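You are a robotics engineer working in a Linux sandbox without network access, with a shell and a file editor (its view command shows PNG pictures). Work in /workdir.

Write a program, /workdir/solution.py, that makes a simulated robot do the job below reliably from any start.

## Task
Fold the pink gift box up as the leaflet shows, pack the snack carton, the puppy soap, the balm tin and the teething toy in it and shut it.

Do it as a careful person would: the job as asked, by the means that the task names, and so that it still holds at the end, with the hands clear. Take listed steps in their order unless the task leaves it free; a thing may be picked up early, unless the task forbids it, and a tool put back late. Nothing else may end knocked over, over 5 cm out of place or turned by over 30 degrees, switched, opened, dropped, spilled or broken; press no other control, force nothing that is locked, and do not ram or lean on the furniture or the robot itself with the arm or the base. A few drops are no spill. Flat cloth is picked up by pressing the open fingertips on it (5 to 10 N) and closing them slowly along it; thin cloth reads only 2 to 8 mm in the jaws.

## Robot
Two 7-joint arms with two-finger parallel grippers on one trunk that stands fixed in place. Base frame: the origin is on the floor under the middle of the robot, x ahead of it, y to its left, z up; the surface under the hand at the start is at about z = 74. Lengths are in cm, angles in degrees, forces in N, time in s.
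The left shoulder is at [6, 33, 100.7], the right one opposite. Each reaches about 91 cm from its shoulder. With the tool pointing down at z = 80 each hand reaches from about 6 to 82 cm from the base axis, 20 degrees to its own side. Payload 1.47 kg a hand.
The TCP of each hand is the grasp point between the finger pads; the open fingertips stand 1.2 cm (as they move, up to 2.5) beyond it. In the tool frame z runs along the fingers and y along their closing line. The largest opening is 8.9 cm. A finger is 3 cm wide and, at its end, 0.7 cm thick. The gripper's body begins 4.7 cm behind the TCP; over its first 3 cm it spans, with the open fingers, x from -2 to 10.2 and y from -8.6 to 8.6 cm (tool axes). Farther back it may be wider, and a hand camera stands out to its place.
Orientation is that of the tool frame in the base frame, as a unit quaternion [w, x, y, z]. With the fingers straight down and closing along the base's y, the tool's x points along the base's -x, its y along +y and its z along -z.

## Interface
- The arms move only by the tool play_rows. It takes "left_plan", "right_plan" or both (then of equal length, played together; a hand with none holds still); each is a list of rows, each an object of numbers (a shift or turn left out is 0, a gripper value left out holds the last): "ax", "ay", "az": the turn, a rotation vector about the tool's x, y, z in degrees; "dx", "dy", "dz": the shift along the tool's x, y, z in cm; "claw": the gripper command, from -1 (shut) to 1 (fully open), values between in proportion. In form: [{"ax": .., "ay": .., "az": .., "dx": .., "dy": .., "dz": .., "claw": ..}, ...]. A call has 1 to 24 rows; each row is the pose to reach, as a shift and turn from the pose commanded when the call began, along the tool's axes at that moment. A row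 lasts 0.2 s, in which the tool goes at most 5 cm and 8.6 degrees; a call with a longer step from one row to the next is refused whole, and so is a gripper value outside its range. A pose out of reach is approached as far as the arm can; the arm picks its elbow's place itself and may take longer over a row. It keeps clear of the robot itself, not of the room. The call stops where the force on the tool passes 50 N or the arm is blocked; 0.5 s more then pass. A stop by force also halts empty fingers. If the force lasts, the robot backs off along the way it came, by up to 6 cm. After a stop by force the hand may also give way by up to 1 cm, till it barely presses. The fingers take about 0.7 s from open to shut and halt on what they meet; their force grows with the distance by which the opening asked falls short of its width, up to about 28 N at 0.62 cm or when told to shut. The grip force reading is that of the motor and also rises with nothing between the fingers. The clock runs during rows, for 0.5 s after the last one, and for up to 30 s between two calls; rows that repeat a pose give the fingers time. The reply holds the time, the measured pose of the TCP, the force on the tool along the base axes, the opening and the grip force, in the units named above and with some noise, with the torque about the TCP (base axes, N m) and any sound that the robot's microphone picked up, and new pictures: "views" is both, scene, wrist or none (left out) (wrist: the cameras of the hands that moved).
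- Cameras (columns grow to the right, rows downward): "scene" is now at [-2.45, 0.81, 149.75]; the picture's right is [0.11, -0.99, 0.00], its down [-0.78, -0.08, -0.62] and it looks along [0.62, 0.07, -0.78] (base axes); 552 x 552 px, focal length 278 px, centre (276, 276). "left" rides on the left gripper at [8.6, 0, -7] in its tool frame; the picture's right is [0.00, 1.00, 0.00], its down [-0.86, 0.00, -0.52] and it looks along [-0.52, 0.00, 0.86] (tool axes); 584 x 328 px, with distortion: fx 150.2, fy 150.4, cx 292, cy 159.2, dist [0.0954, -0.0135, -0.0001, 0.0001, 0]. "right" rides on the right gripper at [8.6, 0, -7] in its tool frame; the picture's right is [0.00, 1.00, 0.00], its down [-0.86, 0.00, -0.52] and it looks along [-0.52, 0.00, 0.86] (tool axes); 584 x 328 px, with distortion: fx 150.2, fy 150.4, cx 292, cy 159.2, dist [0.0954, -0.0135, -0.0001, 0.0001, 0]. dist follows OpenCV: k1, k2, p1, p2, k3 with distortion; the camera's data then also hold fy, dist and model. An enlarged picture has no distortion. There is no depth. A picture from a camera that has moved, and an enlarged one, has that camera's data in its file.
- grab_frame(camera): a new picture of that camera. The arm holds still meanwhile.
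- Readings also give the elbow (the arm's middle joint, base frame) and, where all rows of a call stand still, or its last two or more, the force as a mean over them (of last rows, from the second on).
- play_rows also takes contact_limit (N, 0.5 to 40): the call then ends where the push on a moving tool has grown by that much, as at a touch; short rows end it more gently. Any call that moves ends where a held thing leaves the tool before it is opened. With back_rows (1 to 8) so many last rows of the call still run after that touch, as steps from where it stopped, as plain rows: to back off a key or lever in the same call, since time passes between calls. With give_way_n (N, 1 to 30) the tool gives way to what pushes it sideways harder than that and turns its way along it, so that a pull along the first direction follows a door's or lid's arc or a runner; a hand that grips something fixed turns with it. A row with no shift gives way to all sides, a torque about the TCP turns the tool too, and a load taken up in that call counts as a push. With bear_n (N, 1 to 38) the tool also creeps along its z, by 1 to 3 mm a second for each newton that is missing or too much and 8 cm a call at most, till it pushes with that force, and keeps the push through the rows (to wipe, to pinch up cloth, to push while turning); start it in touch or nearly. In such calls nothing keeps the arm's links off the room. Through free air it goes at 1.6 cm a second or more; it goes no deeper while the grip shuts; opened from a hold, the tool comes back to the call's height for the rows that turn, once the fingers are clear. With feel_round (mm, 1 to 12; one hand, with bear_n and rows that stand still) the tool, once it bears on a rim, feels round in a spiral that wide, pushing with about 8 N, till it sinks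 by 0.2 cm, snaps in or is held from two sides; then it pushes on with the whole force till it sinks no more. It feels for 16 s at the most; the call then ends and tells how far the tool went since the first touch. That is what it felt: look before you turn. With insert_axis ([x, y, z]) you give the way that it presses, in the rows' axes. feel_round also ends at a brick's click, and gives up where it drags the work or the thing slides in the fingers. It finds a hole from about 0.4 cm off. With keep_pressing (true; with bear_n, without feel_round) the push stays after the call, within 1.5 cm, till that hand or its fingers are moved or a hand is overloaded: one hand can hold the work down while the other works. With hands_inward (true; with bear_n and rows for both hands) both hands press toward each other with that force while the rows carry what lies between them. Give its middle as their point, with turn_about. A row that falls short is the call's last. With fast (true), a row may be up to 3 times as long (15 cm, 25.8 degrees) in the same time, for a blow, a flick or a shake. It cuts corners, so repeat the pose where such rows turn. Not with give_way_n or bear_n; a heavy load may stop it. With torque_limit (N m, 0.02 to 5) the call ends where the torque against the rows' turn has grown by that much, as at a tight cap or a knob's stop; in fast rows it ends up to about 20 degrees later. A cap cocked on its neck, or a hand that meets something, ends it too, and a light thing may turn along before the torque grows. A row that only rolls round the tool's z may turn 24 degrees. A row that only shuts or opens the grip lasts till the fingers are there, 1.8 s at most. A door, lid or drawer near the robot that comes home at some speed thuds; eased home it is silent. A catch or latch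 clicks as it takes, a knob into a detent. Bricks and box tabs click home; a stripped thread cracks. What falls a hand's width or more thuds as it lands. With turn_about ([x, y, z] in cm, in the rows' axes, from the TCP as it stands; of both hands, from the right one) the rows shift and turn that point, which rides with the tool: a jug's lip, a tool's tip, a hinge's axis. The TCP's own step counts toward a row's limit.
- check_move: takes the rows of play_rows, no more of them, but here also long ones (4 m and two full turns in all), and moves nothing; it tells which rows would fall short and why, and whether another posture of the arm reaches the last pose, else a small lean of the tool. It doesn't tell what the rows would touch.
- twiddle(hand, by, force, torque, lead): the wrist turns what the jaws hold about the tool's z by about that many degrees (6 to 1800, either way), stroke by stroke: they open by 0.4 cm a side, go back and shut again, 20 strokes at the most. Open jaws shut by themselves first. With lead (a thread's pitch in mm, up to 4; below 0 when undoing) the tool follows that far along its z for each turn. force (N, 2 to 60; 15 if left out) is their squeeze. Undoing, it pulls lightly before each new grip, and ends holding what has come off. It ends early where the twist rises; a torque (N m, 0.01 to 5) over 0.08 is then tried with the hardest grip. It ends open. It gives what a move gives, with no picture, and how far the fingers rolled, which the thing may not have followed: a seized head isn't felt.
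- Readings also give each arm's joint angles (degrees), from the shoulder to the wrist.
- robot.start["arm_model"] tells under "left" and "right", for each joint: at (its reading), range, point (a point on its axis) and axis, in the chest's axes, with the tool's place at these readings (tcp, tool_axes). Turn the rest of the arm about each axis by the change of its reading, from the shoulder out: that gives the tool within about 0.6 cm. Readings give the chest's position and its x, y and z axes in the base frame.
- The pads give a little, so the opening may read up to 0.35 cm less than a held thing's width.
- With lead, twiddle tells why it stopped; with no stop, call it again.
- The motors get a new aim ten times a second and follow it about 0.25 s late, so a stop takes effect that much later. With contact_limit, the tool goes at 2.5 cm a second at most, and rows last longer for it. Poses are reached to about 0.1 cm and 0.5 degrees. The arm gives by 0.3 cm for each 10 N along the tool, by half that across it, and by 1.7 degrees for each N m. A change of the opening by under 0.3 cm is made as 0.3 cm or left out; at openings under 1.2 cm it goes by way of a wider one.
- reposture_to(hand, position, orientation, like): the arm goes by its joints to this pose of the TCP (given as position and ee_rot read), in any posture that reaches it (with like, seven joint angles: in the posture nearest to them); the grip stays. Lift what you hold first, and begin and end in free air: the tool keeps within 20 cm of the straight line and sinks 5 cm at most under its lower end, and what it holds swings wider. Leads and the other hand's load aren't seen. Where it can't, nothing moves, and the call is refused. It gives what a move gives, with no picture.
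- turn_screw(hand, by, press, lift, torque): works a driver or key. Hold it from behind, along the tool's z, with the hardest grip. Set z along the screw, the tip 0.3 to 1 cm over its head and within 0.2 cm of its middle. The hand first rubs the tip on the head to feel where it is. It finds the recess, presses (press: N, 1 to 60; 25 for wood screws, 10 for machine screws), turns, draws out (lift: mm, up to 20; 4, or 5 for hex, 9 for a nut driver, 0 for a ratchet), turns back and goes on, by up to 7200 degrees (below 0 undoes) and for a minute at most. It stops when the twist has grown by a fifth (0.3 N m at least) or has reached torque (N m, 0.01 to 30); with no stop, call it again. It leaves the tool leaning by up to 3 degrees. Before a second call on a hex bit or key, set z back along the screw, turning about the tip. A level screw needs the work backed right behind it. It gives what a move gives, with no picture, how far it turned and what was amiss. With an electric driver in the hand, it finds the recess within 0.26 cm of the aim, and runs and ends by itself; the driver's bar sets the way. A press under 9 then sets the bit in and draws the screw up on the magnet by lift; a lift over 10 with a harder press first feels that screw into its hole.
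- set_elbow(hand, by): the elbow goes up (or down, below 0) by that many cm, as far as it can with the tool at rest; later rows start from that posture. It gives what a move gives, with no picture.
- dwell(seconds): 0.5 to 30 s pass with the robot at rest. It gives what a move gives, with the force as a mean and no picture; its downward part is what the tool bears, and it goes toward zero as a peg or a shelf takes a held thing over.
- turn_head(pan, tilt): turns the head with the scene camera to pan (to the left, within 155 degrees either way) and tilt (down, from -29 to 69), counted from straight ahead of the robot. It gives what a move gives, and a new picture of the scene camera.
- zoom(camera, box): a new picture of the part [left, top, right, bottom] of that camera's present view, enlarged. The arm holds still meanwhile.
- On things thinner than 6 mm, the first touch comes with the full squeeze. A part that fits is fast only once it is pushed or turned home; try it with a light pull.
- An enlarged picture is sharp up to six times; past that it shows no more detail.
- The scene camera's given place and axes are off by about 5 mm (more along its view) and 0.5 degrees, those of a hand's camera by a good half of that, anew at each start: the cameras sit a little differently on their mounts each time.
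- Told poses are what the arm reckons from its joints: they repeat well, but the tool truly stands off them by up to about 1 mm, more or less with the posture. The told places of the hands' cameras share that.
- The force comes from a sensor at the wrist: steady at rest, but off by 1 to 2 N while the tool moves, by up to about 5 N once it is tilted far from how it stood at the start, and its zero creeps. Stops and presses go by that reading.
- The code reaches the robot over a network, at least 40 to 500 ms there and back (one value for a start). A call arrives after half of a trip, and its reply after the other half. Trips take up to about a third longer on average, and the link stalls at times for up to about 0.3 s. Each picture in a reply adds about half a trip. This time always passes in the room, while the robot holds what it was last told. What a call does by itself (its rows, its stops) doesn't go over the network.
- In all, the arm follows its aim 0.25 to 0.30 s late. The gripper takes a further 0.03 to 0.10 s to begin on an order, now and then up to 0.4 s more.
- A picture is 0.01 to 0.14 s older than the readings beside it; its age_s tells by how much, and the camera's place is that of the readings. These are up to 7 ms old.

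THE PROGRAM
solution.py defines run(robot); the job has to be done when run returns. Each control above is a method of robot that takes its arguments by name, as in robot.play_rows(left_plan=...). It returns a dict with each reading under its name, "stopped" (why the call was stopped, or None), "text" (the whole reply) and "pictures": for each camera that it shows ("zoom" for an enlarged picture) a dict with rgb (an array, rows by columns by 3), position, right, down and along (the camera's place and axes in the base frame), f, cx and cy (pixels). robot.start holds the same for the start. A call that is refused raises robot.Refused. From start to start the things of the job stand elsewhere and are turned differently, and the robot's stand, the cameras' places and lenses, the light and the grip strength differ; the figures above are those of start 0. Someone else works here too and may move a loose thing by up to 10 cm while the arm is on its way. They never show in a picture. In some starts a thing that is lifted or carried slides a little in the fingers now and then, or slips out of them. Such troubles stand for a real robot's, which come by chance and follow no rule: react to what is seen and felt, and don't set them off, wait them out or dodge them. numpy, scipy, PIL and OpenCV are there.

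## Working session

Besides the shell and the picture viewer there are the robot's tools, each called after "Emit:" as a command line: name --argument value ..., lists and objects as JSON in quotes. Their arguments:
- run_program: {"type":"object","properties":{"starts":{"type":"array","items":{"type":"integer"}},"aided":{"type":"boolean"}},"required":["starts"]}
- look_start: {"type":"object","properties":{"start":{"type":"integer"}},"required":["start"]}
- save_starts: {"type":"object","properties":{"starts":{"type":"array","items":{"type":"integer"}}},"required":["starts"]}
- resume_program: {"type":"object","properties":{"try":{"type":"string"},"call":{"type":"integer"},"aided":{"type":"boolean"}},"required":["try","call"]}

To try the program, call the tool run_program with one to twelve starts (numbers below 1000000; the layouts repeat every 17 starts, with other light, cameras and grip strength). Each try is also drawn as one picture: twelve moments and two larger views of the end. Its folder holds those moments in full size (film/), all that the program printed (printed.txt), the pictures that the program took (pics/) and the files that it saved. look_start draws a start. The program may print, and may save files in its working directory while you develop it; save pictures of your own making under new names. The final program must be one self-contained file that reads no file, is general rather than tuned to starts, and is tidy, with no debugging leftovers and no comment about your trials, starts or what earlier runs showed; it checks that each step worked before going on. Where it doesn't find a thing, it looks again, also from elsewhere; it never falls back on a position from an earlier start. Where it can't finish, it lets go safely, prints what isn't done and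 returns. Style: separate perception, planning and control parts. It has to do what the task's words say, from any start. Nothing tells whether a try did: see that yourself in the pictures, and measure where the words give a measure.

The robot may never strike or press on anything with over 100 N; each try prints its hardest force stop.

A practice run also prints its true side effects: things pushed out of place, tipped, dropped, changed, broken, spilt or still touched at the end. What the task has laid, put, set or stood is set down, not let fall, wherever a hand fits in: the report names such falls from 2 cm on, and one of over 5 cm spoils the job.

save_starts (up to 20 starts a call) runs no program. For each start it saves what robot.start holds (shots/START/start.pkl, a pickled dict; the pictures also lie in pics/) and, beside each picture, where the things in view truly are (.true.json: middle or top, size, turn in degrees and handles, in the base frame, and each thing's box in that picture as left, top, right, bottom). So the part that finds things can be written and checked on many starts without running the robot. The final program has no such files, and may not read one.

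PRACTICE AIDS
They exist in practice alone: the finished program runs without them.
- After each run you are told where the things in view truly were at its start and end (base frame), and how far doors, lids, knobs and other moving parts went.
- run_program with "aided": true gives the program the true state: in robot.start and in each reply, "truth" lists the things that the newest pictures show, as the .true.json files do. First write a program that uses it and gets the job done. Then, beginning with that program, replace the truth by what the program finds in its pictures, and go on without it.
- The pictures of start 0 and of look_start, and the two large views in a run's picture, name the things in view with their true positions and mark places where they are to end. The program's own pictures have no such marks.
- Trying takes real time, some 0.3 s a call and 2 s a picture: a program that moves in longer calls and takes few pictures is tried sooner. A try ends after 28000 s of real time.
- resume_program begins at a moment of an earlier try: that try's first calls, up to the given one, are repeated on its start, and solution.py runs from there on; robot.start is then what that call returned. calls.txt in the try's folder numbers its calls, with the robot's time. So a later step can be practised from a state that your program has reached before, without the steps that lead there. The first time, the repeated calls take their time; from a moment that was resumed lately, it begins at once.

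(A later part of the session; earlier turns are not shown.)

```bash
cd /workdir; cat src/e_planning.py
```

```text
# ======================================================================================================
# Planning: where the box is worked on, and the hands' poses for each fold, in the box frame
# ======================================================================================================

EDGE_TO_MIDDLE = 2.0
DRAG_POINT, TURN_PER_CM = vec(0, 6, 0), 1.5
LID_HINGE = vec(0, HALF_WIDTH, WALL + HALF_CARD)


def plan_work_place(edge, clutter):
    """Where the blank juts over the table's edge as near to the right arm as the clutter allows."""
    room = np.vstack([BLANK.rim, [(23.5, v, 0) for v in range(-6, 4)]])
    places = [Frame(*edge.to_base((u, EDGE_TO_MIDDLE, 0))[:2], edge.yaw) for u in np.arange(2, -6.1, -0.5)]
    return max(places, key=lambda place: min(2.5, clutter.distance(place.to_base(room)).min()))


def plan_slide(start, goal, edge, clutter):
    """The next place on the blank's way to the goal, round the clutter.

    Under two fingertips the blank only turns while it also slides, so a wide turn needs a detour.
    """
    first, last, turn = start.to_base(DRAG_POINT), goal.to_base(DRAG_POINT), wrap(goal.yaw - start.yaw)

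    def frame(point, turned):
        return Frame(*(point - rot(Z, start.yaw + turned) @ DRAG_POINT)[:2], start.yaw + turned)

    def route(spot, rate):
        out, back = norm(spot - first), norm(last - spot)
        midway = np.clip(turn * out / (out + back + 1e-6), -rate * out, rate * out)
        final = midway + np.clip(turn - midway, -TURN_PER_CM * back, TURN_PER_CM * back)
        frames = [frame(first + (spot - first) * t, midway * t) for t in (0.25, 0.5, 0.75, 1)]
        frames += [frame(spot + (last - spot) * t, midway + (final - midway) * t) for t in (0.3, 0.6, 0.9)]
        gaps = clutter.distance(np.array([each.to_base(BLANK.rim[::4]) for each in frames])).min(axis=1)
        cost = (out + 1.1 * back + 3 * max(0, abs(turn - final) - 0.5)
                + 8 * (np.maximum(0, 2.5 - gaps) ** 2).sum())
        part = min(1, 12 / (out + 1e-6))
        return cost, frame(first + (spot - first) * part, midway * part)

    spots = [edge.to_base((u, v, 0)) for u in range(-12, 5, 4) for v in range(8, 21, 4)]
    routes = [route(spot, rate) for spot in spots if norm(spot - first) > 3 for rate in (TURN_PER_CM, 0)]
    return min(routes + [route(last, TURN_PER_CM)], key=lambda found: found[0])[1]


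def leaning(toward_u, toward_v, camera):
    """Fingers down with the camera at a bearing, then the hand leant toward u and v by these angles."""
    upright = rot(Z, camera) @ np.diag([1.0, -1, -1])
    return from_turn(vec(-toward_v, toward_u, 0)) @ upright


def outward(side):
    return 90 - 90 * side


def tips_at(point, R, w=0, spot=(0, 0, 0)):
    """The pose that puts a spot of the hand, counted from between the fingertips, at a point."""
    return Pose(vec(*point) - R @ (vec(*spot) + tip_depth(w) * Z), R, w)


def touching_spot(R, corners, normal, softness=0.03):
    """Where the corners first meet a face with this normal."""
    height = corners @ R.T @ normal
    return np.average(corners, axis=0, weights=np.exp((height.min() - height) / softness))


def tips_against(point, normal, R):
    """Shut fingertips that touch a panel over a point of its middle plane."""
    return tips_at(point + normal * (HALF_CARD - (tip_corners() @ R.T @ normal).min()), R)


def holding_pose(side, u, v, w=0, lean_v=0):
    R = leaning(side * 25, lean_v, outward(side))
    return tips_at((side * u, v, 0.5), R, w, touching_spot(R, tip_corners(w), Z))


def back_lift_pose(angle, aside=0):
    """Left fingertips behind the far end of the lid, with the back wall at an angle."""
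    up, behind = vec(0, cos(angle), sin(angle)), vec(0, sin(angle), -cos(angle))
    R = rot(Z, np.interp(angle, [10, 50], [20, 0])) @ leaning(-np.interp(angle, [60, 120], [55, 35]), 0, 90)
    return tips_against(vec(-5.5 - aside, HALF_WIDTH, HALF_CARD) + 19.2 * up, behind, R)


def back_press_pose(angle, radius=4.6):
    """Left fingertips on the outside of the back wall."""
    up, behind = vec(0, cos(angle), sin(angle)), vec(0, sin(angle), -cos(angle))
    R = leaning(-20, np.interp(angle, [80, 95, 110, 120, 150], [45, 33, 18, 8, 0]), 90)
    point = vec(-4.5, HALF_WIDTH, HALF_CARD) + radius * up + HALF_CARD * behind
    return tips_at(point, R, 0, touching_spot(R, tip_corners(), behind))


def front_wall_pose(angle):
    """The side of the right fingers on the outside of the front wall."""
    up, before = vec(0, -cos(angle), sin(angle)), vec(0, -sin(angle), -cos(angle))
    lean, overlap = np.interp(angle, [40, 120], [38, 28]), np.interp(angle, [0, 25, 50], [2.0, 1.5, 1.1])
    slant = max(0, 90 - lean - angle)
    point = (vec(5, -HALF_WIDTH, HALF_CARD) + up * (5.75 - overlap * cos(slant))
             + before * (HALF_CARD + overlap * sin(slant)))
    return tips_at(point, leaning(0, -lean, 90), 0, (1.5, 0, 0))


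def back_ear_pose(side, angle):
    """Shut fingertips low on the outside of a back ear."""
    along, normal = vec(side * cos(angle), -sin(angle), 0), vec(side * sin(angle), cos(angle), 0)
    R = leaning(side * np.interp(angle, [0, 90, 115, 160], [30, 35, 27, 5]),
                np.interp(angle, [0, 40, 90, 115, 160], [15, 10, -10, -17, -25]), outward(side))
    radius = np.interp(angle, [40, 90], [4.8, 3.9])
    pose = tips_against(vec(side * EAR_HINGE, HALF_WIDTH, 0) + radius * along, normal, R)
    return shifted(pose, 0, 0, 0.6 - (tip_corners() @ R[2]).min())


def front_ear_pose(side, angle):
    """One finger on the outside of a front ear and the other before the front wall, to pinch both."""
    along, normal = vec(side * cos(angle), sin(angle), 0), vec(side * sin(angle), -cos(angle), 0)
    R = leaning(side * np.interp(angle, [0, 60, 120], [18, 12, 3]), np.interp(angle, [20, 90], [-7, 0]),
                outward(side))
    finger = np.sign(R[1, 1])
    corners = tip_corners(0, [finger])
    tip = 3.6 * along - R @ touching_spot(R, corners, normal, 0.35)
    tip += normal * (HALF_CARD - ((tip + corners @ R.T) @ normal).min())
    w = max(tip[1] + HALF_CARD + np.interp(angle, [95, 125], [1.8, 0]), 1.3)
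    point = (side * EAR_HINGE + tip[0], tip[1] - HALF_WIDTH, np.interp(angle, [90, 125], [0.7, 2.0]))
    return tips_at(point, R, w, (0, finger * w / 2, 0))


def side_wall_top(side, v, raised):
    return vec(side * (HALF_LENGTH + WALL * cos(raised)), v, HALF_CARD + WALL * sin(raised))


def side_roll_pose(side, v, raised, rolled, lean, radius=None, lean_v=0, w=4.5, top=None):
    """The inner finger on the inner wall, which is rolled by an angle against the raised outer wall.

    With no radius the finger's back pushes the panel's free edge; with no opening the outer finger
    rests on the outer wall.
    """
    def direction(angle):
        return vec(side * cos(angle), 0, sin(angle))

    if top is None:
        top = (np.interp(rolled, [0, 30, 115, 180], [0, 16, 105, 90]) if raised > 45
               else np.interp(rolled, [0, 30, 180], [0, 16, 170]))
    R = leaning(side * lean, lean_v, 90)
    finger = -side * np.sign(R[0, 1])
    crest, normal = side_wall_top(side, v, raised), direction(raised + rolled - 90)
    if radius is not None:
        spot = touching_spot(R, tip_corners(0, [finger]), normal, 0.05)
    elif raised + rolled + lean < 90:
        radius, spot = 5.57, vec(0, finger * 1.25, -2.2)
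    else:
        radius, spot = 4.27, vec(0, finger * 1.25, -0.9)
    tip = (crest + WALL_TOP * direction(raised + top) + radius * direction(raised + rolled)
           + HALF_CARD * normal - R @ spot)
    tip[1] = v
    if w is None:
        w = max((tip - crest) @ (finger * R[:, 1]) + HALF_CARD, 0.5)
    return tips_at(tip, R, w, (0, finger * w / 2, 0))


def side_raise_pose(side, v, raised, lean, lean_v):
    """The outer finger's pad under the top of the outer wall."""
    R = leaning(side * lean, lean_v, 90)
    return tips_at(side_wall_top(side, v, raised), R, 4.5, (0, side * np.sign(R[0, 1]) * 2.1, -1.2))


def side_pinch_pose(side):
    return tips_at((side * 8.5, -2, 3.2), leaning(0, -15, 90), 3)


def front_pinch_pose(side):
    return tips_at((side * 3.2, -HALF_WIDTH, 2.6), leaning(side * 8, 0, outward(side)), 2.4)


def with_lid(box, pose):
    """A pose planned for an upright lid, moved to where the lid stands."""
    turn = rot(X, box['back'] + box['lid'] - 90)
    hinge = vec(0, HALF_WIDTH + WALL * cos(box['back']), LID_HINGE[2])
    return Pose(hinge + turn @ (pose.p - LID_HINGE), turn @ pose.R, pose.w)


def flap_pose(angle, w=0):
    """The right hand gripping the tuck flap from its side."""
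    turn = rot(X, angle)
    point = LID_HINGE + LID_LENGTH * Z + turn @ vec(4.2, 0, 2.4)
    return tips_at(point, turn @ leaning(70, 0, 0))._replace(w=w)


def wing_pose(side, angle):
    """One pad on the outside of a wing and the other behind the lid, to pinch both."""
    R = leaning(side * 45, 0, outward(side))
    hinge = vec(side * WING_HINGE, HALF_WIDTH - np.interp(angle, [0, 30, 70, 110], [0, 0.6, 0.6, 0]), 13.2)
    radius = np.interp(angle, [0, 60, 110, 170], [3.6, 4.1, 4.1, 3.2])
    point = hinge + radius * vec(side * cos(angle), -sin(angle), 0)
    w = max(HALF_WIDTH + HALF_CARD - point[1] + np.interp(angle, [100, 130], [1.2, 0]), 1.3) * (angle < 170)
    return tips_at(point, R, w, (-1.4, -np.sign(R[1, 1]) * w / 2, 0))


def lid_grip_pose(lid, flap, lean, w=None, gap=0.1):
    """The left hand astride the lid's front crease: one finger bends the flap in, one is on the lid."""
    R = leaning(-5, -lean, 180)
    finger = -np.sign(R[1, 1])
    crease = LID_HINGE + rot(X, lid) @ vec(3, 0, LID_LENGTH)
    _, flap_normal, flap_along = rot(X, lid + flap).T
    tip = crease + 3.2 * flap_along
    tip += flap_normal * (HALF_CARD - (tip_corners(0, [finger]) @ R.T @ flap_normal).min())
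    if w is None:
        lid_normal = rot(X, lid) @ Y
        w = (HALF_CARD + gap - (tip - crease) @ lid_normal) / (-finger * R[:, 1] @ lid_normal)
    return tips_at(tip, R, w, (0, finger * w / 2, 0))


def lid_press_pose(lid):
    """The rear finger of the left hand on top of the lid."""
    R = leaning(-5, -18, 180)
    return tips_at(LID_HINGE + rot(X, lid) @ vec(3, HALF_CARD, 7.5), R, 6, (0, 3 * np.sign(R[1, 1]), 0))


def backstop_pose():
    """Right fingertips behind the back wall."""
    R = leaning(48, 14, 90)
    return tips_at((4, HALF_WIDTH + HALF_CARD, 2.3), R, 0, touching_spot(R, tip_corners(), Y))


# Where each good lies in the box: one layer, clear of the lid's wings and flap. The jaws close along u,
# at the bearing 'across' in the good's own frame (None: any). The hand pitches toward its camera, away
# from the open lid, and rolls away from the nearer side wall.
Slot = namedtuple('Slot', 'good u v across width pitch roll')
SLOTS = (Slot(CARTON, 3.3, 1.9, 90, 4.2, 22, -7), Slot(SOAP, -3.2, 3.4, 0, 6, 25, 10),
         Slot(TIN, -3.9, -1.2, None, 4.4, 14, 12), Slot(TOY, 2.7, -3.45, 0, 7, 5, -9))


def grip_pose(camera, w, pitch, roll):
    """The hand round a good that touches the ground at the origin."""
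    R = rot(Z, camera) @ rot(-X, roll) @ leaning(pitch, 0, 0)
    return tips_at((0.45 - (tip_corners(w) @ R[2]).min()) * Z, R, w)


def laying_pose(slot):
    return shifted(grip_pose(-90, slot.width, slot.pitch, slot.roll), slot.u, slot.v, 2 * HALF_CARD)


def plan_grip(slot, place, arm):
    """The most regular grip on a good that the arm reaches, also from above it; None if there is none."""
    reach = bearing(place.origin - arm.points[0]) - place.yaw
    cameras = [reach + 150] if slot.across is None else [slot.across + 90, slot.across - 90]

    def oddness(choice):
        camera, twist, pitch, roll = choice
        return abs(twist) + 0.5 * abs(pitch) + 1.5 * abs(roll) + 0.01 * abs(wrap(camera - reach) - 130)

    choices = itertools.product(cameras, (0, -8, 8), (0, -10, 10, 20, 28), (0, -7, 7, -14, 14))
    for camera, twist, pitch, roll in sorted(choices, key=oddness):
        grip = place.pose_to_base(grip_pose(camera + twist, slot.width, slot.pitch + pitch, roll))
        if all(arm.reaches(shifted(grip, 0, 0, height)) for height in (7, 0)):
            return grip
    return None


def plan_carry(start, point, heading, arm):
    """A way that keeps a good level: to a point, then round to a heading as the wrist's range allows."""
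    def reach(p):
        return bearing(p - arm.points[0])

    now = bearing(np.cross(Z, start.R[:, 1]))
    swing = reach(point) - reach(start.p)
    turn = wrap(heading - reach(point)) - wrap(now - reach(start.p))
    return [Pose(point, rot(Z, swing + angle) @ start.R) for angle in sweep(0, turn, 30)]
```

```bash
cd /workdir; sed -n 1,340p src/g_control.py
```

```text
# ======================================================================================================
# Control
# ======================================================================================================

class Hand:
    """Moves one hand through poses in the base frame."""

    def __init__(self, link, side):
        self.link, self.side, self.name = link, side, HAND[side]
        start = link.robot.start
        self.arm = Arm(side, start['arm_model'][self.name], vec(*start['chest position']))
        self.aim = self.pose()

    def reading(self, what):
        return np.array(self.link.readings[f'{self.name}_{what}'], float)

    def pose(self):
        R = Rotation.from_quat(np.roll(self.reading('ee_rot'), -1)).as_matrix()
        return Pose(self.reading('position'), R, float(self.reading('width')))

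    def hull(self):
        return self.arm.hull(self.reading('joint angles'), self.pose())

    def resync(self):
        """Count further moves from where the hand is."""
        self.aim = self.pose()._replace(w=self.aim.w)

    def _rows(self, way, step, turn):
        rows, last = [], self.aim
        for goal in way:
            goal = Pose(*(old if new is None else new for old, new in zip(last, goal)))
            swing = to_turn(last.R.T @ goal.R)
            count = max(1, int(np.ceil(max(norm(goal.p - last.p) / step, norm(swing) / turn) - 1e-6)))
            for t in np.linspace(0, 1, count + 1)[1:]:
                rows.append(Pose(last.p + (goal.p - last.p) * t, last.R @ from_turn(swing * t),
                                 last.w + (goal.w - last.w) * t))
            last = goal
        return rows

    def _encode(self, row):
        values = (*(row.p - self.aim.p) @ self.aim.R, *to_turn(self.aim.R.T @ row.R),
                  np.clip(2 * row.w / OPEN - 1, -1, 1))
        return dict(zip(('dx', 'dy', 'dz', 'ax', 'ay', 'az', 'claw'), np.round(values, 4).tolist()))

    def move(self, way, step=4.0, turn=7.5, carrying=False, **options):
        """Go through poses; False if a touch, or the loss of what is carried, ended the move early."""
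        rows = self._rows(way, step, turn)
        while rows:
            batch = rows[:24]
            plan = {f'{self.name}_plan': [self._encode(row) for row in batch]}
            reply = self.link.call('play_rows', **plan, **options)
            stop = re.search(r'stopped in row (\d+)', reply['text']) if reply['stopped'] else None
            done = min(int(stop[1]), len(batch)) if stop else len(batch)
            self.aim = batch[done - 1]
            if reply['stopped'] or 'bear_n' in options or norm(self.pose().p - self.aim.p) > 1.2:
                self.resync()
            if reply['stopped'] and (carrying or 'left the tool' not in reply['text']):
                return False
            rows = rows[done - 1 if stop else done:]
        return True

    def shift(self, by, **options):
        return self.move([Pose(self.aim.p + by)], **options)

    def set_opening(self, w):
        self.move([Pose(w=w)] * 2)
        return self.pose().w

    def withdraw(self, distance):
        self.shift(-distance * self.aim.R[:, 2])
        self.resync()

    def rise_to(self, height):
        if self.aim.p[2] < TABLE + height:
            self.shift((TABLE + height - self.aim.p[2]) * Z)
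            self.resync()

    def bear(self, force, direction=-Z, way=(Pose(),) * 4, **options):
        """Push with a force, at rest or along a way."""
        return self.move(way, bear_n=force, insert_axis=(direction @ self.aim.R).tolist(), **options)

    def hold_down(self, force):
        self.bear(force, keep_pressing=True, give_way_n=1)

    def travel(self, goal, **options):
        """Go straight through free air, turning the way that the joints' ranges allow."""
        way, joints, here = [Pose(w=goal.w)], self.arm.posture(goal), self.reading('joint angles')
        if joints is not None:
            for t in np.linspace(0, 1, int(np.abs(joints - here).max() / 30) + 2)[1:-1]:
                R = self.arm.forward(here + (joints - here) * t)[0].R
                way.append(Pose(self.aim.p + (goal.p - self.aim.p) * t, R))
        arrived = self.move(way + [goal], **options)
        self.resync()
        return arrived

    def reposture(self, goal):
        """Go by the joints to a pose, in an easy posture; needs room around the hand."""
        joints = self.arm.posture(goal)
        if joints is not None:
            quaternion = np.roll(Rotation.from_matrix(goal.R).as_quat(), 1)
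            try:
                self.link.call('reposture_to', hand=self.name, position=goal.p.tolist(),
                               orientation=quaternion.tolist(), like=joints.tolist())
            except self.link.robot.Refused:
                pass
            self.resync()
        self.travel(goal)


class Link:
    """The robot: its latest readings, its hands and its cameras."""

    def __init__(self, robot):
        self.robot, self.readings = robot, robot.start
        self.hands = {side: Hand(self, side) for side in HAND}
        pictures = robot.start['pictures']
        self.cameras = {name: Camera(name, pictures[name], [0.25] * 6) for name in HAND.values()}
        self.cameras['scene'] = Camera('scene', pictures['scene'], (0.5, 0.5, 1, 0.5, 0.5, 0.5))
        self.head = View(self.cameras['scene'], pictures['scene'], []).told

    def call(self, control, **arguments):
        reply = getattr(self.robot, control)(**arguments)
        if 'left_position' in reply:
            self.readings = reply
        return reply

    def wait(self, seconds):
        self.call('dwell', seconds=seconds)

    def look(self, name, points, margin=3):
        """An enlarged view of the points and a margin around them."""
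        camera, eye, hull = self.cameras[name], self.head, []
        for hand in self.hands.values():
            if hand.name == name:
                p, R, _ = hand.pose()
                eye = Pose(p + R @ HAND_CAMERA.p, R @ HAND_CAMERA.R)
            else:
                hull += hand.hull()
        reply = self.call('zoom', camera=name, box=camera.window((points - eye.p) @ eye.R, margin))
        return View(camera, reply['pictures']['zoom'], hull)


class Bench:
    """What all steps share: the hands, and what is known of the table and the box."""

    def __init__(self, link):
        self.link, self.hands = link, link.hands
        self.box = self.edge = self.work = self.clutter = None

    def move(self, side, *way, **options):
        return self.hands[side].move([self.box.pose_to_base(pose) for pose in way], **options)

    def travel(self, side, pose):
        self.hands[side].travel(self.box.pose_to_base(pose))

    def reposture(self, side, pose):
        self.hands[side].reposture(self.box.pose_to_base(pose))

    def shift(self, side, *by, **options):
        self.hands[side].shift(self.box.R @ vec(*by), **options)

    def pose(self, side):
        return self.box.pose_to_local(self.hands[side].pose())

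    def park(self, side, height=16):
        self.hands[side].rise_to(height)
        self.travel(side, Pose(vec(side * 27, -4, height), leaning(side * 15, 0, 90 - 60 * side), 0))

    def stand_aside(self):
        """Take both hands out of the head's view of the table."""
        for side, hand in self.hands.items():
            hand.rise_to(26)
            hand.reposture(Pose(vec(42, -side * 42, TABLE + 26), leaning(0, 0, -side * 90), OPEN))

    def look_at_table(self, camera='scene'):
        return self.link.look(camera, np.array(list(itertools.product((34, 100), (-35, 58), [TABLE]))))

    def find_box(self, shape):
        """Search the table for the box with the head's camera, then with those of the hands."""
        for camera in ('scene', 'scene', 'right', 'left'):
            box = search_box(shape, self.look_at_table(camera))
            view = self.link.look(camera, np.vstack(box.outlines()))
            box = fit_box(box, [view])
            if fits(box, view):
                self.box = box
                return
        raise Unfinished('the box is not to be seen')

    def track(self, *unknown):
        """Measure the box anew; the creases named may be at any angle."""
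        for _ in range(3):
            view = self.link.look('scene', np.vstack(self.box.outlines()))
            box = measure_box(self.box, view, unknown)
            if fits(box, view):
                self.box = box
                return box
            self.find_box(box)
        raise Unfinished('the box does not look as it should')

    def hover(self, side, pose):
        """Go to a pose near the box, and follow the box if it was moved meanwhile."""
        for _ in range(4):
            before = self.box
            self.travel(side, pose)
            if norm(self.track().to_base(pose.p) - before.to_base(pose.p)) < 1:
                return
        raise Unfinished('the box does not lie still')

    def survey(self):
        """Find the blank, the table's edge and the place to work at."""
        self.stand_aside()
        self.find_box(Box({'x': 60, 'y': 0, 'yaw': 0}))
        for _ in range(3):
            view = self.look_at_table()
            self.edge = find_table_edge(view)
            if self.edge:
                self.clutter = Clutter(view, self.box, self.edge)
                self.work = plan_work_place(self.edge, self.clutter)
                return
        raise Unfinished("the table's edge is not to be seen")

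    def calibrate(self):
        """Learn the cameras' mounts from views of the blank, two of them from opposite sides."""
        self.track()
        views, near = [], self.pose(LEFT).R[0, 0] < 0
        for side, u, camera in ((LEFT, 0, 180 * near), (LEFT, 0, 180 * (not near)), (RIGHT, 5, 0)):
            if side == RIGHT:
                self.park(LEFT, 26)
            self.hands[side].rise_to(26)
            self.travel(side, Pose(vec(u, 5, 26), leaning(0, 0, camera), OPEN))
            views.append(self.link.look(HAND[side], np.vstack(self.box.outlines())))
        self.park(RIGHT, 26)
        views.append(self.link.look('scene', np.vstack(self.box.outlines())))
        self.box = fit_box(self.box, views, calibrate=True)
        if not all(fits(self.box, view) for view in views):
            for view in views:
                view.camera.mount = np.zeros(6)
            return False
        self.edge = find_table_edge(self.look_at_table()) or self.edge
        self.work = plan_work_place(self.edge, self.clutter)
        return True


def insist(what, step, tries=3):
    """Repeat a step till its check says that it worked."""
    if not any(step() for _ in range(tries)):
        raise Unfinished(f'could not {what}')


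class Folder:
    """Folds the walls of the box up and locks them."""

    def __init__(self, bench):
        self.bench, self.hands, self.wait = bench, bench.hands, bench.link.wait

    def lies_at_work_place(self):
        u, v, _ = self.bench.work.to_local(self.bench.box.origin)
        return abs(u) < 1.5 and abs(v) < 0.4 and abs(wrap(self.bench.box.yaw - self.bench.work.yaw)) < 1.2

    def slide_blank(self):
        """Slide the blank to the work place under the open fingertips of the left hand."""
        bench, hand = self.bench, self.hands[LEFT]
        if self.lies_at_work_place():
            return True
        R = leaning(0, 0, 0 if wrap(bench.work.yaw - bench.box.yaw) < -20 else 180)
        bench.hover(LEFT, tips_at(DRAG_POINT + 5 * Z, R, OPEN))
        bench.move(LEFT, tips_at(DRAG_POINT + 0.6 * Z, R, OPEN))
        hand.bear(10)
        for _ in range(8):
            grip, start = bench.pose(LEFT)._replace(w=None), hand.pose()
            if (self.lies_at_work_place() or norm((grip.p - DRAG_POINT)[:2]) > 4 or abs(grip.R[1, 0]) > 0.5
                    or abs(hand.reading('joint angles')[6]) > 140):
                break
            place = plan_slide(bench.box, bench.work, bench.edge, bench.clutter)
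            # The wrist gives before the card starts to slide, and the fingertips creep on it.
            leg, turn = place.to_base(grip.p) - start.p, place.yaw - bench.box.yaw
            goal = Pose(start.p + 1.08 * leg + 0.3 * unit(leg), rot(Z, 1.2 * turn) @ start.R)
            hand.bear(10, way=[goal, goal], step=0.6)
            bench.box = bench.box.changed(place.place())
            bench.track()
        hand.rise_to(6)
        bench.track()
        return self.lies_at_work_place()

    def hold(self, side, u, v, w=0, lean_v=0, above=10):
        pose = holding_pose(side, u, v, w, lean_v)
        self.bench.hover(side, shifted(pose, 0, 0, above))
        self.bench.move(side, pose)
        self.hands[side].hold_down(30)
        self.bench.track()

    def start_back_wall(self):
        """Tip the blank over the table's edge to get under the lid's end, and raise that."""
        bench = self.bench
        bench.hover(LEFT, shifted(back_lift_pose(3, 4), 0, 0, 5))
        tipping = tips_at((4, -9, 0.5), leaning(15, 0, 60))
        bench.hover(RIGHT, shifted(tipping, 0, 0, 6))
        bench.move(LEFT, shifted(back_lift_pose(3, 4), 0, 0, 5), back_lift_pose(8, 4))
        bench.move(RIGHT, tipping)
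        bench.move(RIGHT, shifted(tipping, 0, 0, -0.9), step=0.25)
        bench.move(LEFT, back_lift_pose(8), step=1)
        bench.move(RIGHT, shifted(tipping, 0, 0, 0.5), step=0.3)
        self.hands[RIGHT].rise_to(7)
        pose = holding_pose(RIGHT, 2, 0)
        bench.travel(RIGHT, shifted(pose, 0, 0, 4))
        bench.move(RIGHT, pose)
        self.hands[RIGHT].hold_down(30)
        if bench.track('back')['back'] > 3:
            bench.move(LEFT, *map(back_lift_pose, [*sweep(10, 28, 3), *sweep(35, 85, 5), *sweep(80, 30, 10)]))
        else:
            self.hands[LEFT].withdraw(8)
        self.hands[RIGHT].rise_to(6)
        return bench.track('back')['back'] > 25

    def set_back_wall(self, overfold=160):
        """Lay the back wall over till its crease keeps it upright."""
        bench = self.bench
        self.hold(RIGHT, 18.5, 1.3, w=5, above=4)
        down_the_lid = [back_press_pose(128, radius) for radius in (17, 12, 8, 4.6)]
        bench.move(LEFT, *map(back_lift_pose, sweep(bench.box['back'] - 8, 130, 5)))
        bench.move(LEFT, *down_the_lid, step=1.5)
        bench.move(LEFT, *map(back_press_pose, sweep(130, overfold, 3)))
        self.wait(15)
        bench.move(LEFT, *map(back_press_pose, sweep(overfold - 5, 130, 5)), *down_the_lid[::-1], step=1.5)
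        bench.move(LEFT, *map(back_lift_pose, sweep(128, 72, 5)))
        self.hands[RIGHT].rise_to(6)
        bench.box = bench.box.changed({'back': 90, 'left back ear': -18, 'right back ear': -18})
        return bench.track('back')['back'] > 83

    def set_front_wall(self, overfold=164):
        """Lift the front wall from below and lay it over till its crease keeps it upright."""
        bench = self.bench
        first = max(-12, bench.box['front'] - 25)
        under = front_wall_pose(first)
        bench.travel(RIGHT, shifted(under, 0, -2, 10))
        bench.move(RIGHT, shifted(under, 0, -2, 3))
        if bench.move(RIGHT, shifted(under, 0, -2, 0), under, step=0.5, contact_limit=8):
            bench.move(RIGHT, *map(front_wall_pose, [*sweep(first + 4, 140, 4.7), *sweep(143, overfold, 3)]))
            self.wait(15)
            bench.move(RIGHT, *map(front_wall_pose, sweep(155, 60, 8)))
```

```bash
cd /workdir; sed -n 340,670p src/g_control.py
```

```text
            bench.move(RIGHT, *map(front_wall_pose, sweep(155, 60, 8)))
            bench.box = bench.box.changed({'front': 90, 'left front ear': -28, 'right front ear': -28})
        bench.shift(RIGHT, 0, -2, 6)
        bench.park(RIGHT, 12)
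        return bench.track('front')['front'] > 83

    def fold_ear(self, side, end, overfold=150):
        bench, name = self.bench, f'{HAND[side]} {end} ear'
        first = max(-42, bench.box[name] - 22)

        def pose(angle):
            return (back_ear_pose if end == 'back' else front_ear_pose)(side, angle)

        if end == 'back':
            bench.travel(side, shifted(pose(first), side * 8, 1, 8))
            bench.move(side, shifted(pose(first), side * 5, 1.5, 0.3), shifted(pose(first), 0, 1.5, 0.1), step=2)
        else:
            bench.travel(side, shifted(pose(first), 0, -1.5, 7))
            bench.move(side, shifted(pose(first), 0, -1.5, 0), step=2)
        bench.move(side, *map(pose, [*sweep(first, 90, 7), *sweep(95, overfold, 6.2)]))
        self.wait(15)
        bench.move(side, *map(pose, sweep(overfold, 85, 8.2)))
        self.hands[side].withdraw(9)
        bench.shift(side, side * 10, 0, 1)
        bench.box = bench.box.changed({name: 90})
        return bench.track(name)[name] > 78

    def straighten_back_wall(self):
        """Folding its ears pushes the back wall outward; push it upright again."""
        bench = self.bench
        bench.travel(LEFT, back_lift_pose(74, 10))
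        bench.move(LEFT, back_lift_pose(74))
        bench.move(LEFT, back_lift_pose(85), back_lift_pose(96), step=0.8)
        bench.move(LEFT, back_lift_pose(76), back_lift_pose(76, 12), step=2)
        return bench.track('back')['back'] > 85

    def touch_side_edge(self, side, v):
        """Bring the back of a finger to the free edge of a side, where that juts over the table."""
        bench, pose = self.bench, side_roll_pose(side, v, 0, 0, 12)
        bench.travel(side, shifted(pose, side * 1.2, 0, 9))
        bench.move(side, shifted(pose, side * 1.2, 0, 4.2))
        if bench.move(side, shifted(pose, side * 1.2, 0, 0), contact_limit=4, step=0.5):
            bench.move(side, shifted(pose, -side * 0.8, 0, 0), contact_limit=1.5, step=0.1)
            miss = bench.pose(side).p[0] - pose.p[0]
            if abs(miss) < 0.7:
                bench.box = bench.box.changed(dict(zip('xy', bench.box.to_base((miss / 2, 0, 0)))))
                return True
        bench.shift(side, side * 1.5, 0, 0)
        bench.park(side)
        bench.track()
        return False

    def roll_side(self, side):
        """Buckle a side at its top crease, raise the outer wall and roll the inner one in over the ears."""
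        bench = self.bench

        def roll(v, *stations, **options):
            bench.move(side, *(side_roll_pose(side, v, *station) for station in stations), **options)

        v = np.clip(-1.9 - bench.edge.to_local(bench.box.to_base((side * 24, 0, 0)))[1], -5.6, -5)
        if not self.touch_side_edge(side, v):
            return False
        roll(v, (3, 3, 12), (7, 9, 12), (10, 17, 10), (12, 27, 3), (13, 40, 0), (13, 55, 0), step=0.4, turn=4)
        roll(v, (13, 68, 3), (13, 78, 18), (13, 90, 22, 3.2), (12, 110, 30, 3.2), (10, 130, 30, 3.2),
             (8, 140, 30, 3.2), step=0.5, turn=4)
        self.wait(3)
        roll(v, (10, 128, 55, 2.6), step=0.5, turn=4)
        raising = ((v, 22, 55, 0), (-3.5, 40, 55, 0), (-2.5, 55, 48, -5), (-2.5, 72, 33, -10),
                   (-2.5, 87, 18, -15))
        bench.move(side, *(side_raise_pose(side, *station) for station in raising), step=0.4, turn=4)
        roll(-2.5, (88, 120, 15, 3.8, -15, None), (89, 140, 8, 4.0, -15, None),
             (90, 148, 2, 4.4, -15, 3.2, 99), (90, 159, -2, 4.8, -15, 2.6, 98), step=0.3, turn=3)
        bench.box = bench.box.changed({f'{HAND[side]} {part}': 90 for part in SIDE_PARTS})
        return True

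    def lock_side(self, side):
        """Squeeze the double wall, rock it till its tabs are over their slots, and press it home."""
        bench, hand, lean = self.bench, self.hands[side], -2
        hand.set_opening(0)
        for rock in (0, 4, 3, -5, 0):
            p, R, w = bench.pose(side)
            rock = -lean if w < 1.3 else rock
            pivot, turn, lean = p + R[:, 2] * tip_depth(w) + side * w / 2 * X, rot(Y, side * rock), lean + rock
            rocked = bench.box.pose_to_base(Pose(pivot + turn @ (p - pivot), turn @ R))
            hand.bear(4, side * bench.box.R[:, 0], [rocked] * 4, turn=1.5)
        if hand.pose().w > 1.2:
            return False
        hand.set_opening(3)
        hand.withdraw(6)
        bench.track()
        on_top = tips_at((side * 8.5, -1.5, 7), leaning(0, -15, 90))
        bench.move(side, shifted(on_top, 0, 0, 1), on_top)
        hand.bear(25, way=[Pose()] * 5)
        hand.withdraw(2)
        return True

    def pinch_side(self, side):
        pose = side_pinch_pose(side)
        self.bench.move(side, shifted(pose, 0, -1, 5), pose)
        self.hands[side].set_opening(0)

    def run(self):
        bench, left, right = self.bench, self.hands[LEFT], self.hands[RIGHT]
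        insist('slide the blank to the edge', self.slide_blank, 6)
        insist('measure the blank', bench.calibrate)
        insist('slide the blank to the edge', self.slide_blank, 6)
        insist('lift the back wall', self.start_back_wall)
        insist('fold the back wall', self.set_back_wall)
        bench.move(LEFT, back_lift_pose(72, 12))
        bench.park(RIGHT)
        bench.park(LEFT)
        self.hold(LEFT, 4, 1, lean_v=-5)
        insist('fold the front wall', self.set_front_wall)
        for end in ('back', 'front'):
            insist(f'fold the right {end} ear', lambda: self.fold_ear(RIGHT, end))
        bench.park(RIGHT)
        left.withdraw(9)
        bench.park(LEFT)
        self.hold(RIGHT, 4, 0)
        for end in ('back', 'front'):
            insist(f'fold the left {end} ear', lambda: self.fold_ear(LEFT, end))
        insist('straighten the back wall', self.straighten_back_wall)
        insist('roll the left side in', lambda: self.roll_side(LEFT))
        right.hold_down(6)
        insist('lock the left side', lambda: self.lock_side(LEFT))
        right.withdraw(9)
        bench.park(RIGHT)
        bench.track()
        self.pinch_side(LEFT)
        bench.track()
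        insist('roll the right side in', lambda: self.roll_side(RIGHT))
        insist('lock the right side', lambda: self.lock_side(RIGHT))
        left.shift(bench.box.R @ vec(2, 7, 0), step=1)
        bench.box = bench.box.changed(dict(zip('xy', bench.box.to_base((2, 7, 0)))))
        left.set_opening(3)
        for side in (RIGHT, LEFT):
            self.hands[side].withdraw(6)
            bench.shift(side, side * 12, -2, 2)
            bench.park(side)
        bench.track()


class Packer:
    """Lays the goods into the open box with the right hand."""

    def __init__(self, bench):
        self.bench, self.hand, self.link = bench, bench.hands[RIGHT], bench.link

    def search(self, good):
        """Look for a good from the hand, then from the head."""
        bench = self.bench
        near = bench.edge.origin[0]
        chart = Chart((near, near + 50), (-50, 55), TABLE + 1.5)
        self.hand.rise_to(22)
        self.hand.travel(Pose(vec(near + 8, -14, TABLE + 24), leaning(-25, 0, 165), OPEN))
        found = find_good(good, self.link.look('right', chart.points[::20, :120:20].reshape(-1, 3)), chart)
        if found is None:
            bench.stand_aside()
            found = find_good(good, bench.look_at_table(), chart)
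        return found

    def approach(self, slot, found):
        """Go above a good till it is seen where it was thought to be; gives the grip on it, or None."""
        for attempt in range(5):
            grip = plan_grip(slot, found.frame, self.hand.arm)
            if grip is None:
                return None
            above = shifted(grip, 0, 0, 7)._replace(w=OPEN)
            if attempt and norm(above.p - self.hand.pose().p) < 0.6:
                return grip
            if norm(to_turn(above.R.T @ self.hand.aim.R)) > 30:
                self.hand.rise_to(18)
                self.hand.travel(shifted(above, 0, 0, 7))
            self.hand.travel(above)
            middle = found.frame.origin + Z
            found = find_good(slot.good, self.link.look('right', middle[None], 10), Chart.around(middle, 15, 0.5))
            if found is None:
                return None
        return None

    def holds(self):
        return self.hand.reading('gripper_force') > 6

    def pick(self, slot, grip):
        hand, wide = self.hand, min(OPEN, slot.width + 1.6)
        hand.move([shifted(grip, 0, 0, 2.8)._replace(w=wide)])
        if hand.move([grip._replace(w=wide)], step=0.4, contact_limit=4):
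            w = hand.set_opening(slot.width - 0.35)
            if self.holds() and abs(w - slot.width) < 0.45 and hand.shift(2.8 * Z, step=1, carrying=True):
                return True
        hand.set_opening(wide)
        return False

    def lay(self, slot):
        """Carry a good low to the side of the box, lift it over the wall and set it down."""
        bench, hand, goal = self.bench, self.hand, laying_pose(slot)._replace(w=None)
        beside = vec(*bench.box.to_base((28, -2, 0))[:2], max(hand.aim.p[2], TABLE + 6.3))
        way = plan_carry(hand.aim, beside, bench.box.yaw - 90, hand.arm)
        if not (hand.move(way, step=2, turn=6, carrying=True) and self.holds()):
            return
        hand.resync()
        bench.track()
        near = goal._replace(p=vec(17, -2, goal.p[2]))
        if not (bench.move(RIGHT, shifted(near, 0, 0, 4), shifted(near, -2, 0, 7), shifted(goal, 0, -0.3, 7),
                           step=2, carrying=True) and self.holds()):
            return
        bench.move(RIGHT, shifted(goal, 0, -0.3, 0.8), shifted(goal, 0, 0, 0.5), shifted(goal, 0, 0, -0.15),
                   step=0.3, contact_limit=2, carrying=True)
        hand.move([Pose(w=w) for w in sweep(slot.width, slot.width + 0.7, 0.35)])
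        bench.shift(RIGHT, -np.sign(slot.u) * 0.3, 0, 3, step=1)
        hand.rise_to(12)

    def is_packed(self, good):
        bench = self.bench
        self.hand.rise_to(14)
        bench.travel(RIGHT, Pose(vec(1, -1, 16), leaning(0, -10, -90), OPEN))
        middle = bench.box.to_base(1.3 * Z)
        found = find_good(good, self.link.look('right', middle[None], 9), Chart.around(middle, 8, 0.5))
        return found is not None and (np.abs(bench.box.to_local(found.frame.origin)[:2]) < (7, 5)).all()

    def pack(self, slot):
        found = self.search(slot.good)
        grip = found and self.approach(slot, found)
        if grip and self.pick(slot, grip):
            self.lay(slot)
        return self.is_packed(slot.good)

    def run(self):
        for slot in SLOTS:
            insist(f'pack the {slot.good.name}', lambda: self.pack(slot), 5)
        self.bench.shift(RIGHT, 20, -3, 0)
        self.bench.park(RIGHT)


class Closer:
    """Folds the lid's wings and tuck flap, and shuts the lid with them inside."""

    def __init__(self, bench):
        self.bench, self.hands, self.wait = bench, bench.hands, bench.link.wait

    def pinch_front(self, side):
        """Hold the box down by its front wall."""
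        bench, pose = self.bench, front_pinch_pose(side)
        bench.reposture(side, shifted(pose, side * 10, -1, 9))
        bench.hover(side, shifted(pose, 0, 0, 5))
        bench.move(side, pose)
        self.hands[side].set_opening(0)
        self.hands[side].hold_down(15)
        bench.track()

    def release_front(self, side):
        self.hands[side].set_opening(front_pinch_pose(side).w)
        self.hands[side].withdraw(6)

    def fold_wing(self, side):
        bench, name = self.bench, f'{HAND[side]} wing'
        first = max(0, bench.box[name] - 20)

        def pose(angle):
            return with_lid(bench.box, wing_pose(side, angle))

        astride = shifted(pose(first), 0, 3.2 * (first < 20), 0)
        bench.reposture(side, shifted(astride, side * 5, 0, 7))
        bench.move(side, astride)
        bench.move(side, *map(pose, sweep(first, 154, 7)), step=0.5)
        bench.move(side, pose(178), pose(178))
        self.wait(6)
        bench.move(side, *map(pose, (150, 130, 110, 95, 80)), shifted(pose(80), side * 10, 0, 6))
        bench.box = bench.box.changed({name: 100})
        return bench.track(name)[name] > 92

    def fold_flap(self):
        bench = self.bench
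        first = bench.box['flap']

        def pose(angle, w=0):
            return with_lid(bench.box, flap_pose(angle, w))

        bench.reposture(RIGHT, shifted(pose(first, 3), 14, 0, 3))
        bench.move(RIGHT, pose(first, 3), step=2)
        self.hands[RIGHT].set_opening(0)
        bench.move(RIGHT, *map(pose, sweep(first, 95, 5)))
        bench.move(RIGHT, *map(pose, sweep(95, 55, 7)))
        self.hands[RIGHT].set_opening(3)
        bench.shift(RIGHT, 13, 0, 2)
        bench.box = bench.box.changed({'flap': 48})
        return bench.track('flap')['flap'] > 35

    def shut_lid(self):
        """Bend the flap in while the lid comes down, so that it enters behind the front wall."""
        bench, left = self.bench, self.hands[LEFT]
        left.rise_to(27)
        bench.move(LEFT, shifted(lid_grip_pose(0, 50, 0, 0), 0, 0, 3))
        bench.move(LEFT, *(lid_grip_pose(*station) for station in (
            (0, 50, 0, 0), (3, 70, 0, 0), (5, 85, 0, 0), (5, 85, 0, 5), (15, 86, 0, 5), (30, 88, 0),
            (40, 92, 8), (48, 100, 14))), step=0.55)
        bench.move(LEFT, *(lid_grip_pose(50, flap, 17, gap=0.3) for flap in (110, 118, 122)), step=0.3)
        bench.move(LEFT, *(lid_grip_pose(lid, 122, 18, gap=0.3) for lid in (56, 62, 69)),
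                   step=0.3, contact_limit=8)
        for lid in (73, 83, 91):
            bench.move(LEFT, lid_press_pose(lid), step=0.3, contact_limit=12)
        self.wait(5)
        left.withdraw(8)
        bench.shift(LEFT, -20, 0, 4)
        bench.box = bench.box.changed({'lid': 90, 'flap': 90})
        return bench.track('lid')['lid'] > 80

    def run(self):
        bench = self.bench
        self.pinch_front(RIGHT)
        insist('fold the left wing', lambda: self.fold_wing(LEFT))
        self.release_front(RIGHT)
        bench.shift(RIGHT, 12, 0, 2)
        self.pinch_front(LEFT)
        insist('fold the tuck flap', self.fold_flap)
        insist('fold the right wing', lambda: self.fold_wing(RIGHT))
        bench.reposture(RIGHT, shifted(backstop_pose(), 14, 2, 10))
        bench.move(RIGHT, shifted(backstop_pose(), 0, 1.5, 0))
        bench.move(RIGHT, backstop_pose(), step=0.5)
        self.release_front(LEFT)
        bench.track()
        insist('shut the lid', self.shut_lid, 1)
        bench.shift(RIGHT, 10, 2, 5)
        bench.park(RIGHT)
```

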